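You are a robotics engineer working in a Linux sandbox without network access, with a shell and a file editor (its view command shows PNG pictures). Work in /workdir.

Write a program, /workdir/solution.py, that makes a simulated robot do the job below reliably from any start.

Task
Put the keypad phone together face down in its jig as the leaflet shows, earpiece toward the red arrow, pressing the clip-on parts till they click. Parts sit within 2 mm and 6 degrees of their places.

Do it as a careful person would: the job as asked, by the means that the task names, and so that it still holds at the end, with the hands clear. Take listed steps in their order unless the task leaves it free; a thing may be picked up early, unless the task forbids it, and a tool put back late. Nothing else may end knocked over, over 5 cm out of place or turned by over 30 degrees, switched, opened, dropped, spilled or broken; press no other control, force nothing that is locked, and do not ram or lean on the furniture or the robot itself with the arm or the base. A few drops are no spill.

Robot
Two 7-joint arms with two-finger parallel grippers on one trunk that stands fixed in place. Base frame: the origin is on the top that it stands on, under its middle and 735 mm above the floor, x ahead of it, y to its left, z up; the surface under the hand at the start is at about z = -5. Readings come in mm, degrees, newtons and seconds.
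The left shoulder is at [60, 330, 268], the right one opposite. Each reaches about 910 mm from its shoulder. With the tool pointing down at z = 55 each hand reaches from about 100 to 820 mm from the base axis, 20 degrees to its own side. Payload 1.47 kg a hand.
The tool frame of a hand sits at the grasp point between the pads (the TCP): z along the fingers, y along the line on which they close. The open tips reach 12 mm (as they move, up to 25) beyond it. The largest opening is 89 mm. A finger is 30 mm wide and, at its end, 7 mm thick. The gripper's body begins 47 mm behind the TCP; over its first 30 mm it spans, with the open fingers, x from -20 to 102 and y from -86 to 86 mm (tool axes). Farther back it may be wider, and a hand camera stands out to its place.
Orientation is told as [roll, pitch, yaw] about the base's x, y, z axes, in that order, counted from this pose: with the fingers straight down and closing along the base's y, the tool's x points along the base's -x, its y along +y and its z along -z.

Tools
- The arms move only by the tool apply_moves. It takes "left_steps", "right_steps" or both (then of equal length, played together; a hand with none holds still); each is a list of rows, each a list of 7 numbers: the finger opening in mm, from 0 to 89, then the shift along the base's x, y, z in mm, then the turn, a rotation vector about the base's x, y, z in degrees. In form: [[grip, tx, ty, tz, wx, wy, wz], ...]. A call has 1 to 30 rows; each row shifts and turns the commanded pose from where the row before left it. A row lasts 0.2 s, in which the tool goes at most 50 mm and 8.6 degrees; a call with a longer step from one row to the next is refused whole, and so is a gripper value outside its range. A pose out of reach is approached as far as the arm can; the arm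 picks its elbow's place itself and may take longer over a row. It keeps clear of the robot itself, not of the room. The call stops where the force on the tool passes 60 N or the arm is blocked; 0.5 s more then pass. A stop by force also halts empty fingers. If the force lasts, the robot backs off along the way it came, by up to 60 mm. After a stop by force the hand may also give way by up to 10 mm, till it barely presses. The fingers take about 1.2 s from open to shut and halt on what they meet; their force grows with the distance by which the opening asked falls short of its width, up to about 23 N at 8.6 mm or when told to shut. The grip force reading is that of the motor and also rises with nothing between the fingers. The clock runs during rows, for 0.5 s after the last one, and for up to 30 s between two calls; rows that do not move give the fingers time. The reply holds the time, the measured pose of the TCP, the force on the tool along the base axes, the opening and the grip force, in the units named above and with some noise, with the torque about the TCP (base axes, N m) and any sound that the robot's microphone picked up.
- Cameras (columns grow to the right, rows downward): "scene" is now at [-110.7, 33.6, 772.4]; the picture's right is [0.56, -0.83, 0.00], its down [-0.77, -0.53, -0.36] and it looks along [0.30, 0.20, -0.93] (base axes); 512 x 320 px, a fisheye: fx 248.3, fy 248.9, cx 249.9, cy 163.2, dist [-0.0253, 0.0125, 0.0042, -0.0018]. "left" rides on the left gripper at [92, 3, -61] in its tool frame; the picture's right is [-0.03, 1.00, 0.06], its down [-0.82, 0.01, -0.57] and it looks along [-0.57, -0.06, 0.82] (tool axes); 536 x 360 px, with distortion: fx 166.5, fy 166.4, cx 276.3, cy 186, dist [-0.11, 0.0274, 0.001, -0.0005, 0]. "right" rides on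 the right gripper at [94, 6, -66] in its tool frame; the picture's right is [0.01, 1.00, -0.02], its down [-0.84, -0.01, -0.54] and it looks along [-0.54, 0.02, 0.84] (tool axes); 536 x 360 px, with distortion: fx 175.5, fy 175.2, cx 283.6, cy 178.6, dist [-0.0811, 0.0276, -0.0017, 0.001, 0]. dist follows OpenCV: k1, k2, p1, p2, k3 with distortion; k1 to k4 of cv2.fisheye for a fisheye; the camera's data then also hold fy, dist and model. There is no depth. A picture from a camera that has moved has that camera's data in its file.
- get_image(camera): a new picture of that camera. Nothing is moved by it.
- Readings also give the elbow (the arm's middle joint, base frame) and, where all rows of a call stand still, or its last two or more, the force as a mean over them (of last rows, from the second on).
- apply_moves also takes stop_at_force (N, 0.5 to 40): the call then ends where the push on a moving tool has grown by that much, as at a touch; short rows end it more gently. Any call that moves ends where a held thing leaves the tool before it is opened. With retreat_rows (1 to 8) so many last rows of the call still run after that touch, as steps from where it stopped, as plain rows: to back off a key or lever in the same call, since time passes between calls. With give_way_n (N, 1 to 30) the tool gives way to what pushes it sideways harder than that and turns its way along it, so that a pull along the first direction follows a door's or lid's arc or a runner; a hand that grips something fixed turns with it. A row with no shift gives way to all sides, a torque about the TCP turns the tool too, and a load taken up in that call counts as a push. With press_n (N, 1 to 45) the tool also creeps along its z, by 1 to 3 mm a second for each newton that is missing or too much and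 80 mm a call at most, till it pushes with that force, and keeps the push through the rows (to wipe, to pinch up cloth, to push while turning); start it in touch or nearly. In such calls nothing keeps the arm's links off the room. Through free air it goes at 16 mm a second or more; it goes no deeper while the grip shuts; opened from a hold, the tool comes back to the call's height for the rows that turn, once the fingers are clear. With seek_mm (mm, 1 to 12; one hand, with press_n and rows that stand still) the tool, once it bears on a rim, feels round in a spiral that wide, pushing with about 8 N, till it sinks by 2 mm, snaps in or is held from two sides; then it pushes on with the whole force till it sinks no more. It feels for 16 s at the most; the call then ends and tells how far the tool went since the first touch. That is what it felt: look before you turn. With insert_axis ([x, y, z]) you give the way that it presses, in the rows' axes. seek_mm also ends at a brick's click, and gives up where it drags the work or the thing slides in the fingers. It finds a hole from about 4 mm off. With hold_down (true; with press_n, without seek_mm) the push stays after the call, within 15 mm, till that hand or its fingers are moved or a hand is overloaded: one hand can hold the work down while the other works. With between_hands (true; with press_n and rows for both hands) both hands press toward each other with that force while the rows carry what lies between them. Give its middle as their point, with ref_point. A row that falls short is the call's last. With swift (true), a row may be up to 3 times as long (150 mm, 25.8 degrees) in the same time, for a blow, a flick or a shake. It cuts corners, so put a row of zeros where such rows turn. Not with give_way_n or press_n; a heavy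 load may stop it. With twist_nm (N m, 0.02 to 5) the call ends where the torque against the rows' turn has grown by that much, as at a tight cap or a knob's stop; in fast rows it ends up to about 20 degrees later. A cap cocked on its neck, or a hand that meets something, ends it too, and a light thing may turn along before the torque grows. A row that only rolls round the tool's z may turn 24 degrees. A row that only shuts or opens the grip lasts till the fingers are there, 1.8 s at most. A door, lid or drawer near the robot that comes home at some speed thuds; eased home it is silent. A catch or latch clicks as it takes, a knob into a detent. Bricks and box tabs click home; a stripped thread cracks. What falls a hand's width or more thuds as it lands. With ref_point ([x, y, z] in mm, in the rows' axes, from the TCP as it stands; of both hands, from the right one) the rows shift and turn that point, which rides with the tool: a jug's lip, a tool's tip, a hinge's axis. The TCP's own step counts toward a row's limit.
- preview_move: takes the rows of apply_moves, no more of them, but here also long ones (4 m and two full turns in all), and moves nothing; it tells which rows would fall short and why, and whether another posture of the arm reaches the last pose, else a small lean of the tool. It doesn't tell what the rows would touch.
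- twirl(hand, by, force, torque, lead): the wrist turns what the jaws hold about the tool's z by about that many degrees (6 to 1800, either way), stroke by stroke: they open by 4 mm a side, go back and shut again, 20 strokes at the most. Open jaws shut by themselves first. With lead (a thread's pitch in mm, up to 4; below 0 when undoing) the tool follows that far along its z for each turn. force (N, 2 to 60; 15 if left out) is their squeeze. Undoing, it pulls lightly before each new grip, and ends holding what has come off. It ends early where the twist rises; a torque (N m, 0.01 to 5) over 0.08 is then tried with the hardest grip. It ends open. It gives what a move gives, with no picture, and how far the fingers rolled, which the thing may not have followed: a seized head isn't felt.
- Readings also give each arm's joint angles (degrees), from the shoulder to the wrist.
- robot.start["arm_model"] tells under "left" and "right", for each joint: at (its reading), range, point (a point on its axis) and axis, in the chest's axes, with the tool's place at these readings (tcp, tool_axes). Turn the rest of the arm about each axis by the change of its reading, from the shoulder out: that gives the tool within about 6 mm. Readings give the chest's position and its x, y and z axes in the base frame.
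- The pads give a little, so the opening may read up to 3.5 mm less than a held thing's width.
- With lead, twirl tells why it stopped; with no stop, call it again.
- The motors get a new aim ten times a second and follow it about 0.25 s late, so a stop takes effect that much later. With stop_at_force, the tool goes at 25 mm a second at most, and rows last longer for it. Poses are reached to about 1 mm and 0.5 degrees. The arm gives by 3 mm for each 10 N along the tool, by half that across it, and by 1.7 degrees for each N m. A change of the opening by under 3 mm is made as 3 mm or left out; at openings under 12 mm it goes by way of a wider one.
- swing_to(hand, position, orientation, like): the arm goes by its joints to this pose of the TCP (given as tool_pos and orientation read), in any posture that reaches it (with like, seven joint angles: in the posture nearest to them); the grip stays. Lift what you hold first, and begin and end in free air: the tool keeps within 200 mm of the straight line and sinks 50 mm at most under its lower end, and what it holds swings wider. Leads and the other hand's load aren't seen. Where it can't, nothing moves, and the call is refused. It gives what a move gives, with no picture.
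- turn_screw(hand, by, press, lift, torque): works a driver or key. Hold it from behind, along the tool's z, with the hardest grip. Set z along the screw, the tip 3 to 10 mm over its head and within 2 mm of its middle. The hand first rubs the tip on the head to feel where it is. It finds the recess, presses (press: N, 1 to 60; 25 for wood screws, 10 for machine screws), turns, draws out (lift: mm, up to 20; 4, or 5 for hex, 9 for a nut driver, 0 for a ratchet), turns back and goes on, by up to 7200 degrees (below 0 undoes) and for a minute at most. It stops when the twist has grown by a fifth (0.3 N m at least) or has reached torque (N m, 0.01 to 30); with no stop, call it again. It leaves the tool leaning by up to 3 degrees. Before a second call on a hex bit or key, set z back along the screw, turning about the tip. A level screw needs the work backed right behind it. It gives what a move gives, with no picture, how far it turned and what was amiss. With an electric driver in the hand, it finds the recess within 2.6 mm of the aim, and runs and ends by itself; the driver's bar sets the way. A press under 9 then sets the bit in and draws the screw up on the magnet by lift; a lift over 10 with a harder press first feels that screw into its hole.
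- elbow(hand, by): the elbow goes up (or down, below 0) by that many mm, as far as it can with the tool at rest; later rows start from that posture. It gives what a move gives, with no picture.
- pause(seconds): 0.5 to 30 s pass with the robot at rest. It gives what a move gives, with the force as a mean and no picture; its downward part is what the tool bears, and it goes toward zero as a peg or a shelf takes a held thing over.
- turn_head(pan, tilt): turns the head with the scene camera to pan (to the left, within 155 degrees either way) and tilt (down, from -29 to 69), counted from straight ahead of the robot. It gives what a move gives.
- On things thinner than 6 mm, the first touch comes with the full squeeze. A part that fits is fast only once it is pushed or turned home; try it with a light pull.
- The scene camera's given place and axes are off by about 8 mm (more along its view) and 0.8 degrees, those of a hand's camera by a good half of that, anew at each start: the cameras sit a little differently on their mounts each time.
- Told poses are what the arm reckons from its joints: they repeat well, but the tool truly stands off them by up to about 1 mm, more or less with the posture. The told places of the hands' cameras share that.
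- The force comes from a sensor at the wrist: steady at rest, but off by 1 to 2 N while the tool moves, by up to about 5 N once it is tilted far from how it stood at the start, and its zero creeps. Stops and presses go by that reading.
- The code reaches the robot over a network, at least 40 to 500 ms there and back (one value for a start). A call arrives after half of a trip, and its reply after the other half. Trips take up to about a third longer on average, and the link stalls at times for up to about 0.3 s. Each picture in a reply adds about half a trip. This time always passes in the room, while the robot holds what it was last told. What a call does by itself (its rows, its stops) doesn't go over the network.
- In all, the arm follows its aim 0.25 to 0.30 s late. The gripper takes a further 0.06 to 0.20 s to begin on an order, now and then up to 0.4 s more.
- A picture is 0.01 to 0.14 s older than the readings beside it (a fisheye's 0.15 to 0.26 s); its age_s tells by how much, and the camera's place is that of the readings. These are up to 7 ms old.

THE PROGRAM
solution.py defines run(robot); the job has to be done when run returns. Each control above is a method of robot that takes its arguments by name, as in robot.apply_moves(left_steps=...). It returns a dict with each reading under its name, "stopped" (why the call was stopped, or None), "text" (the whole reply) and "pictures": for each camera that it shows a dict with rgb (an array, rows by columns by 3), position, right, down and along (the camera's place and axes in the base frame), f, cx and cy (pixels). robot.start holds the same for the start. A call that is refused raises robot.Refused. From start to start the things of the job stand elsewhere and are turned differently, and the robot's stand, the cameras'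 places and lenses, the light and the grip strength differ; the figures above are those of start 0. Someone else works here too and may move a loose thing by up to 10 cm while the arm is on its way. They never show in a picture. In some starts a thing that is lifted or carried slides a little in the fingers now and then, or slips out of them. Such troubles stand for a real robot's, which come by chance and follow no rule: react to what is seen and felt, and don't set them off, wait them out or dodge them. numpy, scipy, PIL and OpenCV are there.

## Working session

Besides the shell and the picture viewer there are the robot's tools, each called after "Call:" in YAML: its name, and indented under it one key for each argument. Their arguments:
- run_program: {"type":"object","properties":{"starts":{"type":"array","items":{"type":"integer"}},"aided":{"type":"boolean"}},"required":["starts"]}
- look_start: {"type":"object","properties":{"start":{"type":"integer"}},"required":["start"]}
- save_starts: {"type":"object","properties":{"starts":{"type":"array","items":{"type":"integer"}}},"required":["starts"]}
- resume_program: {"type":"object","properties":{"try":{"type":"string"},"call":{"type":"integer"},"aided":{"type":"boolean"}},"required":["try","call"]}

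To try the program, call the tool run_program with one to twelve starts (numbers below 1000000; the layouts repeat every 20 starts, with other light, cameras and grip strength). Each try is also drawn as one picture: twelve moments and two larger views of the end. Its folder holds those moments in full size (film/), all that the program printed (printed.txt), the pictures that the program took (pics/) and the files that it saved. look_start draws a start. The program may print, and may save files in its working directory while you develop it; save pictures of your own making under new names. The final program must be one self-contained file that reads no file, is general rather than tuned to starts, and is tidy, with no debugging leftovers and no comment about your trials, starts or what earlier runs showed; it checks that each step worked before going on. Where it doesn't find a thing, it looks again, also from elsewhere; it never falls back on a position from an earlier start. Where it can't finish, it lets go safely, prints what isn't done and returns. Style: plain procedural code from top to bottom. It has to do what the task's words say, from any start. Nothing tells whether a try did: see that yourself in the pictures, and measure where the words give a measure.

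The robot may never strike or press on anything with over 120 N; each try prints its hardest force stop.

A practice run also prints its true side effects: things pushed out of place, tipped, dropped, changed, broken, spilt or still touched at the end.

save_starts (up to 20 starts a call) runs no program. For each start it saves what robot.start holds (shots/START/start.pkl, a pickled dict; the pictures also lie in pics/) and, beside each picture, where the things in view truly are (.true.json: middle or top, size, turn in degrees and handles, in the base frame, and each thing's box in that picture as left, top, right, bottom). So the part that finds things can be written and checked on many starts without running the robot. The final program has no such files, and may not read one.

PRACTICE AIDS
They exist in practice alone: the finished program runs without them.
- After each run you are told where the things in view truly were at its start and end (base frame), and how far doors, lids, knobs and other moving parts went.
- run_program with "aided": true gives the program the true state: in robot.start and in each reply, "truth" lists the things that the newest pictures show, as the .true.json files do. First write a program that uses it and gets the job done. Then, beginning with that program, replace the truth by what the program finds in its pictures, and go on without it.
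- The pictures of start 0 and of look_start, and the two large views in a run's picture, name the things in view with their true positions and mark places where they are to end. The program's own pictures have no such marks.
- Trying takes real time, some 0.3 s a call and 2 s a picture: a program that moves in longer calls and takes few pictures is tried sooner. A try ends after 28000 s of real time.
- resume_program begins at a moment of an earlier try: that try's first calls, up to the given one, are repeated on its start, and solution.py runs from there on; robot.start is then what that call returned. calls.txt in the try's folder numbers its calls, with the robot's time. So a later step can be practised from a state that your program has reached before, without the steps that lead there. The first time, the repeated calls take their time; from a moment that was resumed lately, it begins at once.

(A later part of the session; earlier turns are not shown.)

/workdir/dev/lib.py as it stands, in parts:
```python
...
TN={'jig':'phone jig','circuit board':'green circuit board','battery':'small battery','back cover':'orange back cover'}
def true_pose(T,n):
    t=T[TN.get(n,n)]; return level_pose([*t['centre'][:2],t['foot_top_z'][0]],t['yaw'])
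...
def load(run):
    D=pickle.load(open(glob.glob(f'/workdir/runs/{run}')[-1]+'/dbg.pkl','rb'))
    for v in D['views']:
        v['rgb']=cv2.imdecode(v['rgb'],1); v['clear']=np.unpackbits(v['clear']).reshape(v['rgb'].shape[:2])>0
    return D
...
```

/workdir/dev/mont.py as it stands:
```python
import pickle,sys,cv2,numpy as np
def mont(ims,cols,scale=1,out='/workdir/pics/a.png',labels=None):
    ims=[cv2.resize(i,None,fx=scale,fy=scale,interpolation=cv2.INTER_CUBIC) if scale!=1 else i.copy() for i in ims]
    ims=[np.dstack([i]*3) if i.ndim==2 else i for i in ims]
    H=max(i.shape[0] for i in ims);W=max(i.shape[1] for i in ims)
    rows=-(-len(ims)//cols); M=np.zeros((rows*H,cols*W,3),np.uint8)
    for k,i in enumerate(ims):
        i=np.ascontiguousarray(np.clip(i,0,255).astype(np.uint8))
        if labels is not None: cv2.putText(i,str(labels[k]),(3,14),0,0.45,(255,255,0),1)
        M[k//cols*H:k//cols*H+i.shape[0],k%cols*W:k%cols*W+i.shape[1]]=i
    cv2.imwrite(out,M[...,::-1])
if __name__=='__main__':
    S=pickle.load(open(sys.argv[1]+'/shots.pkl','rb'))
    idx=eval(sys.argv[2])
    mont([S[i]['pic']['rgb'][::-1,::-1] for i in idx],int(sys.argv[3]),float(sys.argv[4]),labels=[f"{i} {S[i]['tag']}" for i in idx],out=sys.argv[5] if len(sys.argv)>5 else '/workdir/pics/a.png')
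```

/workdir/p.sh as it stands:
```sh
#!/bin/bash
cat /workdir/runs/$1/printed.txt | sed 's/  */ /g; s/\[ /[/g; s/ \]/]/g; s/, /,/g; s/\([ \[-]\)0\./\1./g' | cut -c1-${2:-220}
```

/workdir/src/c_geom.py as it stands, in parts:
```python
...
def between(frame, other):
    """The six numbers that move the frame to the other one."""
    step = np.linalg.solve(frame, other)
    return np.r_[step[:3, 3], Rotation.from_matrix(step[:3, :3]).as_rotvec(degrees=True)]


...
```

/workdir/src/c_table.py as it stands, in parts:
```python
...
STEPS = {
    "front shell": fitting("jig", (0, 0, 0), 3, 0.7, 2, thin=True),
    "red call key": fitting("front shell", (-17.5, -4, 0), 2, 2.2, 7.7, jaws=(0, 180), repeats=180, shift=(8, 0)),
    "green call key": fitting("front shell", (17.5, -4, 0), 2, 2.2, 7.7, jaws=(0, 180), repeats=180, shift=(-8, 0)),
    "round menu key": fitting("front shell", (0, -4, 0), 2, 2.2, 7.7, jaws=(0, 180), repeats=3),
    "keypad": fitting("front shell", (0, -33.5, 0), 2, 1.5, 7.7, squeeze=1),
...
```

View /workdir/pics/a.png

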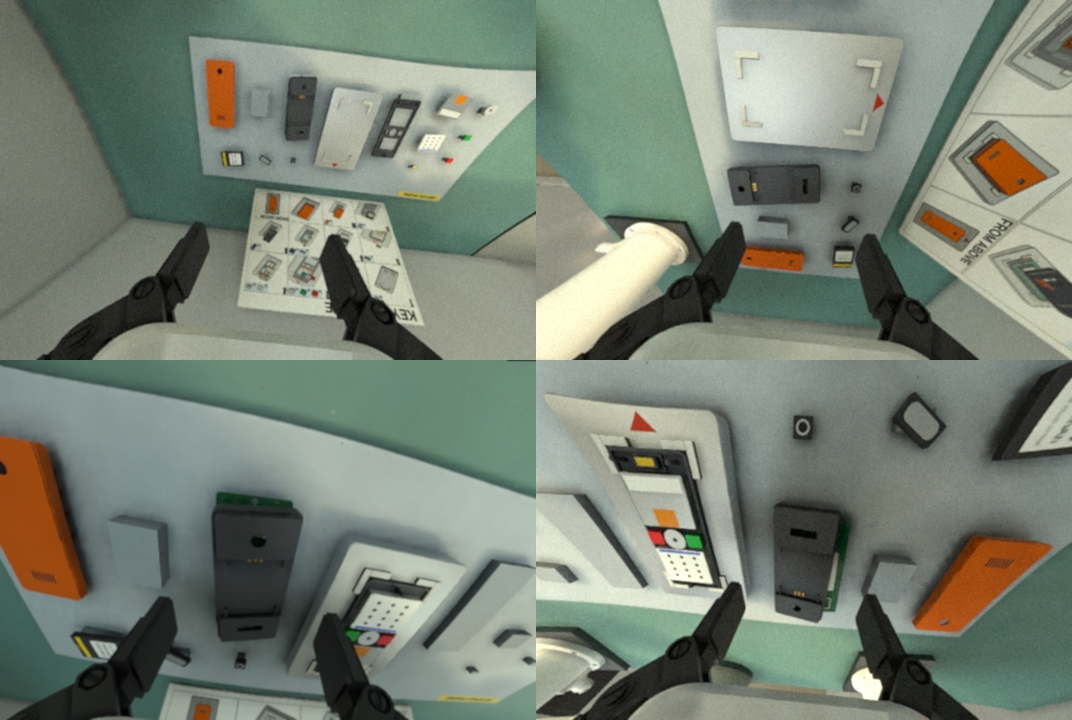

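```bash
cd /workdir
python3 - <<'EOF'
import sys; sys.argv=['']
exec(open('/workdir/dev/lib.py').read())
R={}
for s in range(20):
    T={}
    for f in sum((glob.glob(f'/workdir/shots/{k}/pics/*.true.json') for k in (s,)),[]):
        j=json.load(open(f)); j=[v for v in j.values() if isinstance(v,list)][0]
        T.update({t['name']:t for t in j})
    J=true_pose(T,'jig')
    for n in STEPS:
        if TN.get(n,n) in T: R.setdefault(n,{})[s]=np.r_[between(J,true_pose(T,n))[[0,1,2,5]],T[TN.get(n,n)]['tilt']]
for n,r in R.items():
    m=np.median(list(r.values()),0)
    print(n,m[:3].round(),{s:v.round().astype(int).tolist() for s,v in r.items() if np.abs(v-m)[:2].max()>14 or abs(v[2]-m[2])>1.2 or v[4]>2})
EOF
./p.sh 047_start318 150 | sed -n '/== earp/,/== circ/p' | grep "sits\|pat\|dab"; ./p.sh 047_start318 150 | grep "locate rear" | head -2; ./p.sh 047_start307 150 | sed -n '/== back/,$p' | grep "locate\|set down\|stopped" | cut -c1-110
```

```text
front shell [-110.  -29.    8.] {6: [-123, -46, 8, -179, 0], 7: [-128, -31, 8, 178, 0], 10: [-123, -51, 8, -19, 0], 17: [-126, -35, 8, 11, 0]}
red call key [-275.   29.    8.] {}
green call key [-275.  -25.    8.] {}
round menu key [-275.  -80.    8.] {}
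keypad [-204.   -5.    8.] {}
display [-204.  -80.    8.] {1: [-189, -85, 8, 4, 0], 2: [-190, -72, 8, 174, 0], 16: [-220, -84, 8, -87, 0]}
earpiece [-204.   59.    8.] {}
circuit board [112. -40.   8.] {}
ringer speaker [175.  91.   8.] {}
camera [105.  79.   8.] {}
rear frame [200. -40.   8.] {8: [205, -25, 7, -3, 0], 10: [201, -65, 8, -173, 0], 14: [199, -23, 8, -176, 0], 16: [288, -41, 7, -179, 0], 18: [110, -33, 0, -173, 11]}
battery [262.  90.   8.] {}
back cover [288. -40.   8.] {1: [284, -54, 8, 176, 0], 10: [286, -59, 8, 173, 0], 15: [286, -54, 8, -1, 0], 16: [204, -19, 8, -178, 0]}
[389 v64] dab [. .] [-.6 .2 1. -.2] 6.4
[391 v64] dab [. .] [-.6 .2 1.1 -.2] 6.4
[393 v64] dab [. .] [.2 .6 1.5 .3] 6.4
[395 v64] dab [. .] [-. -.5 1.1 -.2] 6.4
[403 v66] sits? [.16 .2 -. . . -.35]
[407 v66] pat [-.5 .2 .9]
[436 v74] sits? [.09 -.43 1.94 -. . .15]
[440 v74] pat [.5 -.5 1.1]
[458 v78] sits? [.04 -.31 1.16 -. . -.21]
[462 v78] pat [-.1 -1.1 .8]
[531 v94] locate rear frame left .88 [-.6 -.6 .6 -.6 10.8 11.] foot 9.97 
[611 v110] locate rear frame left .89 [-.5 -.8 .5 -.3 3.3 3.] foot 6.5 
[831 v116] locate back cover left .84 [1. -. .2 -.4 1. .] foot 8.93 
[841 v117] set down back cover [286. -30.] pitch 0 cost 26
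back cover: stopped in row 16 (left hand): the held thing left the tool; the commanded pose is now the measure
[868 v124] locate back cover left .86 [.7 .3 -.3 -1.9 14.2 14.] foot 11.61 
[875 v124] set down back cover [286. -31.] pitch 4 cost 26
[895 v128] locate back cover left .86 [1.1 -.3 .1 -.1 16.1 16.] foot 7.88 
[919 v128] set down back cover [286. 18.] pitch 0 cost 26
[942 v132] locate back cover left .86 [1. .1 . .2 15.9 16.] foot 8.08 
[956 v132] set down back cover [286. 17.] pitch 0 cost 76
[981 v136] locate back cover left .86 [1.2 .3 . -.3 .5 .] foot 8.87 
[1008 v139] locate back cover left .91 [.7 .8 -.4 -.6 .2 .] foot 30.37 jig .82 [-.1 .1 .2 .]
```

```bash
cd /workdir && wc -l src/*.py && cat src/a_head.py src/h_find.py
```

```text
    9 src/a_head.py
  124 src/b_shapes.py
  107 src/c_geom.py
   37 src/c_table.py
  191 src/d_fit.py
   94 src/e_search.py
  185 src/f_motion.py
  147 src/g_look.py
  300 src/h_find.py
  478 src/i_job.py
   54 src/z_run.py
 1726 total
"""Assemble the keypad phone face down in its jig, in the order of the leaflet."""
from itertools import product

import cv2
import numpy as np
from scipy import fft
from scipy.spatial import cKDTree
from scipy.spatial.transform import Rotation



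# ---------------------------------------------------------------- finding the parts

def upright_turns(name):
    repeats = STEPS[name]["repeats"]
    return turns_about_z(repeats / np.ceil(repeats * np.linalg.norm(SIZES[name]) / 680), repeats)


def tumbled_turns(name):
    """The turns of a small part that lies on its back or on a side."""
    tips = [(180, 0, 0), (90, 0, 0), (0, 90, 0)] if SIZES[name].max() < 35 else []
    return [turn for tip in tips for turn in turns_about_z(18, 360, pose(turn=tip))]


def best_fit(views, name, guesses, leeway, around):
    """The best (agreement, pose) that the guessed poses lead to."""
    stages = (3, 2, 2, 1, 1, 1) if SIZES[name].max() > 50 else (2, 1, 1, 1, 1)
    frames = [right_way_round(views, name, fit(views, name, guess, leeway, around, stages), around)
              for guess in guesses]
    return best_of((agreement(views, name, frame, around), frame) for frame in frames)


def aim_of(cell, view):
    """The middle of what a view shows of the bench."""
    eye, along = view["pose"][:3, 3], view["pose"][:3, 2]
    return eye + along * 0.7 * (cell["floor"] + PEDESTAL - eye[2]) / along[2]


def rivals(cell, name, frame):
    """The untouched parts that are thought to stand just where another one is sighted."""
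    return [other for other, place in others(cell["places"], name)
            if not {name, other} & {"jig", *cell["handled"]} and np.linalg.norm((place - frame)[:2, 3]) < 15]


def credit(cell, name, frame):
    """A sighting counts less at another part's place; that of a small part also at a decoy, or if oddly tumbled."""
    doubts = 1.5 * len(rivals(cell, name, frame))
    if SIZES[name].max() < 35:
        gaps = [np.linalg.norm((points - middle_of(name, frame))[:, :2], axis=1).min() for points in cell["decoys"]]
        doubts += sum(gap < 6 for gap in gaps) + int(frame[2, 2] < 0.8 and name not in cell["handled"])
    return 0.82 ** doubts


def scan(cell, views, name):
    """The best (agreement, pose) of a part that stands on a pedestal anywhere in the views."""
    floors, found = [cell["floor"] + PEDESTAL], []
    rough = [(*pair, view) for view in views
             for pair in search([view], name, aim_of(cell, view), 150, floors, upright_turns(name), 2)]
    for _, frame, view in sorted(rough, key=lambda entry: -entry[0])[:5]:
        guesses = search([view], name, frame[:3, 3], SIZES[name][0] / 2, floors, upright_turns(name), 2)
        score, frame = best_fit([view], name, [guess for _, guess in guesses], (4, 4, 2, 1, 1, 8), assembly(cell))
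        found.append((score * credit(cell, name, frame), frame))
        if found[-1][0] > PLAIN:
            break
    return best_of(found)


def note_sighting(cell, name, score, frame):
    """Take a likely sighting for a part's place, which is then no other part's."""
    if score > LIKELY:
        for rival in rivals(cell, name, frame):
            del cell["places"][rival], cell["pedestals"][rival]
        cell["places"][name] = frame
        cell["pedestals"].setdefault(name, pedestal_under(cell, name))


def survey(cell, views, names):
    """Note where the parts lie; look again from the other side for those that aren't clear."""
    unclear = {}
    found = {}  #D
    for name in names:
        score, frame = scan(cell, views, name)
        found[name] = score, frame  #D
        if score > SURE:
            note_sighting(cell, name, score, frame)
        else:
            unclear[name] = score, frame
    if unclear:
        views = [view for hand in hands_in_turn(cell) for view in sweep(cell, hand, False)]
    for name, first in unclear.items():
        sightings = [hunt(cell, [view], name, aim_of(cell, view), 150) for view in views]
        found[name] = best_of([first, *sightings])  #D
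        note_sighting(cell, name, *best_of([first, *sightings]))
    say("survey", *[f"{n[:7]} {s:.2f}" + (f" {off(n, F)}" if F is not None and truth(n) and (np.abs(off(n, F)[:3]).max() > 4) else "") + "," for n, (s, F) in found.items()])  #D
    say("unclear", *unclear) if unclear else 0  #D


def pedestal_under(cell, name):
    """Points on the top of the pedestal that a part stands on; the long ones run along the board."""
    size, frame = SIZES[name], cell["places"][name]
    frame = level_pose(frame[:3, 3], yaw_of(cell["bench"] if size[1] > 100 else frame))
    half = np.maximum(0.6 * size, size - 14) / 2 - 1
    spots = list(product(*(np.linspace(-reach, reach, int(reach) + 1) for reach in half[:2]), [0]))
    return at_height(placed(frame, spots)[:, :2], cell["floor"] + PEDESTAL + STEPS[name]["hollow"])


def hands_in_turn(cell):
    return sorted(SIDES, key=lambda hand: hand != cell["working"])


def strain(cell, hand, frame):
    """How ill a pose suits a hand: from 100 on, it is out of reach, or too close to the leaflet or the robot."""
    least, reach = sorted(reach_of(hand, point) for point in placed(frame, [(0, 0, 0), WRIST]))
    twist = abs(twist_of(hand, frame))
    rim = placed(frame, [(-115, 0, 0), (0, 90, 0), (0, -90, 0), (90, 0, 0)])
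    ahead = placed(np.linalg.inv(cell["bench"]), rim[:3])[:, 1].max()
    cramped = min(np.linalg.norm(rim[:, :2] - post, axis=1).min() for post in [(0, 0), *SHOULDERS.values()])
    barred = any(hand == other and np.linalg.norm((frame - spot)[:2] * (30, 30, 30, 1)) < 30
                 for other, spot in cell["barred"])
    faults = [barred or least < NEAREST or reach > FARTHEST, ahead > 195, cramped < 85 or frame[0, 3] < 178]
    return (100 * sum(faults) + 3 * max(twist - 140, 0) + twist / 100 + max(reach - 560, 0) / 8 + reach / 50
            + max(140 - cramped, 0) / 5)


def close_views(cell, hand, over, length):
    """A steep view and then a slanting one of what lies under a pose of the hand."""
    over = level_pose((*over[:2, 3], max(cell["floor"] + 58, over[2, 3] + 22)), yaw_of(over))
    beyond = 70 - length / 4
    spots = [over @ pose(shift) for shift in [(beyond, 0, 0), (25, 45, 0), (25, -45, 0), (0, 50, 0), (0, -50, 0)]]
    cell["grip"][hand], views = 89, []
    for spot in (min(spots, key=lambda spot: strain(cell, hand, spot) // 100), over):
        hop(cell, hand, spot)
        views.append(take_view(cell, hand))
    return views


def level_leeway(mm):
    return mm, mm, 0.001, 0.001, 0.001, mm


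def track_jig(cell, views, leeway, nearby, needed=0.5):
    """Follow small shifts of the jig and of the large parts in it. Tells whether the views show it there.

    Its height is followed too, since the arm reckons heights a little differently in each posture.
    """
    stages, leeway = (3, 2, 1, 1, 1) if leeway > 1 else (1, 1, 1), (leeway, leeway, 0.3, 0.001, 0.001, leeway)
    score, jig = fit_jig(cell, views, cell["places"]["jig"], leeway, stages, nearby)
    DBG["jig"] = f"jig {score:.2f} {between(cell['places']['jig'], jig)[[0, 1, 2, 5]].round(1)}"  #D
    if score < needed:
        cell["checked"] = None
        return False
    cell["places"]["jig"] = jig
    cell["floor"] = cell["floors"][cell["working"]] = jig[2, 3]
    for name, frame in [pair for pair in assembly(cell, "jig") if pair[0] in HOSTS][-1:]:
        frame = fit(views, name, frame, level_leeway(0.05), assembly(cell, name) + nearby, (1, 1))
        cell["seated"][name] = np.linalg.solve(jig, frame)
    return True


def check_seats(cell, loose):
    """Take the parts that no longer show in their seats off the list, unless the loose one may hide them."""
    views, place = cell.pop("overview", []), cell["places"][loose]
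    for name, frame in assembly(cell)[::-1]:
        if not views or name in HOSTS or STEPS[name]["clips"]:
            break
        gap = np.linalg.norm(placed(place, SURFACES[loose]) - middle_of(name, frame), axis=1).min()
        score = agreement(views, name, frame, [*assembly(cell, name), (loose, place)])
        say("  seat", name, round(score, 2), "gap", round(gap)) if score < 0.7 else 0  #D
        if gap > SIZES[loose][0] / 2 and score < 0.45:
            print(f"The {name} seems to have left its seat.")
            cell["places"][name] = frame
            del cell["seated"][name]


def check_jig(cell, hand, yaw):
    """Measure the jig with this hand's camera, and look for it if it isn't in its place any more."""
    use(cell, hand)
    for needed in (SURE, LIKELY, LIKELY):
        views = close_views(cell, hand, cell["places"]["jig"] @ level_pose((0, 0, 50), yaw), SIZES["jig"][1])
        if track_jig(cell, views, 3, [], needed):
            cell["checked"], cell["overview"] = hand, views
            say("check", cell["working"], DBG["jig"])  #D
            return
        say("check failed", hand, DBG["jig"])  #D
        found = find_jig(cell, hand)
        cell["places"]["jig"] = level_pose((*found[:2, 3], cell["floor"]), yaw_of(found))
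    raise Trouble("the jig can't be measured")


def rests(cell, name, frame):
    """Whether a part can lie like this: in its seat, or neither sunk into other things nor floating over them."""
    if frame[2, 2] > 0.9 and np.linalg.norm((seat_of(cell, name) - frame)[:3, 3]) < 3:
        return True
    heights = height_map(cell, name, 2)
    solid = cv2.erode(heights, np.ones((9, 9)))
    solid[solid < cell["floor"] + 1] -= 8
    points = np.concatenate([EDGES[name], SURFACES[name] * (1, 1, 0)])
    return (clearance(solid, frame, points) > -3 - 2 * STEPS[name]["hollow"]
            and clearance(height_map(cell, name, 2, PEDESTAL, True), frame, points) < 3)


def judged(cell, views, name, guesses, leeway):
    """The best (agreement, pose) that a search's results lead to; a pose in which nothing can lie counts less."""
    score, frame = best_fit(views, name, [guess for _, guess in guesses], leeway, assembly(cell))
    return score * credit(cell, name, frame) * (1 if rests(cell, name, frame) else 0.7), frame


def hunt(cell, views, name, spot, radius):
    """The best (agreement, pose) of a part that lies anyhow about a spot."""
    heights, found = height_map(cell, name, 2), []
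    leans = [pose(turn=np.multiply(axis, size)) for axis in [(1, 0, 0), (0, 1, 0)] for size in (-24, -11, 11, 24)]
    rough = [(*pair, ground) for turns, count in [(upright_turns(name), 3), (tumbled_turns(name), 2)]
             for ground in ("board", "case")
             for pair in search(views[:1], name, spot, radius, cell["floor"] + np.r_[12, 2, 22], turns, count, ground)]
    for _, frame, ground in sorted(rough, key=lambda entry: -entry[0]):
        under = heights[map_cells(placed(frame, SURFACES[name]))]
        floors = np.arange(under.min() - 8, max(under.max(), cell["floor"] + PEDESTAL) + 3, 2)
        guesses = search(views, name, middle_of(name, frame), 12, floors, [frame, *(frame @ leans)], 2, ground, 0.25)
        found.append(judged(cell, views, name, guesses, (4, 4, 4, 9, 9, 9)))
        say("     ", ground, round(_, 2), round(found[-1][0], 2), off(name, found[-1][1]), round(found[-1][1][2, 2], 1)) if DBG.get("verbose") else 0  #D
        if found[-1][0] > PLAIN:
            break
    return best_of(found)


def measure(cell, views, name, last):
    """The best (agreement, pose) of a part, where it was last or lying anyhow about there."""
    spot, floor = middle_of(name, last), placed(last, EDGES[name])[:, 2].min()
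    near = judged(cell, views, name, search(views, name, spot, 10, [floor], turns_about_z(3, 12, last), 1),
                  (4, 4, 4, 3, 3, 8))
    if near[0] > SURE and lies_flat(name, near[1]):
        return near
    say("  near", round(near[0], 2), off(name, near[1]))  #D
    return best_of([near, hunt(cell, views, name, spot, 60)])


def lies_flat(name, frame):
    rise = np.linalg.norm(frame[2, :2] * SIZES[name][:2])
    return frame[2, 2] > 0.99 and rise < 1.7 + SIZES[name].max() / 150


def on_pedestal(cell, name):
    frame = cell["places"][name]
    return lies_flat(name, frame) and abs(frame[2, 3] - cell["floor"] - PEDESTAL) < 2


def inspect(cell, name):
    """Look at a part from close by, with the hand that suits it best. Tells the agreement of what is found."""
    for look in range(4 * (name in cell["places"])):
        hand, jaws, last = choose_grasp(cell, name)
        use(cell, hand)
        if cell["checked"] != hand:
            check_jig(cell, hand, jaws)
        spot, views, frame = middle_of(name, last), [], last
        first, *rest = [level_pose(spot + (0, 0, 20), yaw_of(last) + jaws + turn) for turn in (0, 90, -90, 180)]
        second = min(rest, key=lambda over: strain(cell, hand, over) // 30)
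        for over in sorted([first, second], key=lambda over: strain(cell, hand, over) // 100):
            views = close_views(cell, hand, over, SIZES[name].max()) + views
            DBG["jig"] = ""  #D
            if np.all(np.abs(placed(np.linalg.inv(cell["places"]["jig"]), spot)) < (50, 85, 60)):
                track_jig(cell, views, 3, [(name, frame)])
            score, frame = measure(cell, views, name, frame)
            say("locate", name, hand, round(score, 2), off(name, frame), "foot", round(frame[2, 3] - cell["floor"], 2), "" if frame[2, 2] > 0.9 else round(frame[2, 2], 1), DBG["jig"]); DBG["views"][-1]["scene"] = assembly(cell) + [(name, frame)]; DBG["views"][-1]["last"] = last  #D
            near = np.linalg.norm((middle_of(name, frame) - spot)[:2]) < 20
            if score > SURE or (score > LIKELY and not near):
                break
        if score > LIKELY:
            cell["places"][name] = laid_flat(cell, views, name, frame) if lies_flat(name, frame) else frame
        if not near:
            cell["sought"].discard(name)
        suited = look > 0 or choose_grasp(cell, name)[0] == hand
        if cell["checked"] == hand and (near and suited or score < LIKELY):
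            return score
    return 0


def seek(cell, name, earlier):
    """Look all over the bench for a sighting of a part that beats an earlier agreement. Tells the best one."""
    place, score = cell["places"].get(name), 0
    try:
        survey(cell, [view for hand in hands_in_turn(cell) for view in sweep(cell, hand, True)], [name])
        score = inspect(cell, name)
    finally:
        if score < LIKELY and cell["places"].get(name) is not place:
            cell["decoys"].append(placed(cell["places"][name], EDGES[name]))
        if earlier > max(score, LIKELY):
            cell["places"][name] = place
    return inspect(cell, name) if earlier > max(score, LIKELY) else score


def locate(cell, name):
    """Find exactly how a part lies, and make sure of it where that is in doubt."""
    score = inspect(cell, name)
    # Any dark edge looks a little like a small part on its side.
    if score < LIKELY or (score < PLAIN and cell["places"][name][2, 2] < 0.8 and name not in cell["sought"]):
        score = seek(cell, name, score)
        cell["sought"].add(name)
    if score < LIKELY:
        raise Missing(f"the {name} is nowhere to be seen")
    if name not in cell["handled"] and on_pedestal(cell, name):
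        cell["pedestals"][name] = pedestal_under(cell, name)


def laid_flat(cell, views, name, frame):
    """The pose of a part that lies flat, on a known surface if it is near enough to one."""
    foot = frame[2, 3] - cell["floor"]
    known = min(0, PEDESTAL, PLATE, STEPS[name]["seat"][2, 3], key=lambda level: abs(level - foot))
    guess = level_pose((*frame[:2, 3], cell["floor"] + (known if abs(known - foot) < 0.9 else foot)), yaw_of(frame))
    return fit(views, name, guess, level_leeway(2), assembly(cell), (1, 1, 1))
```

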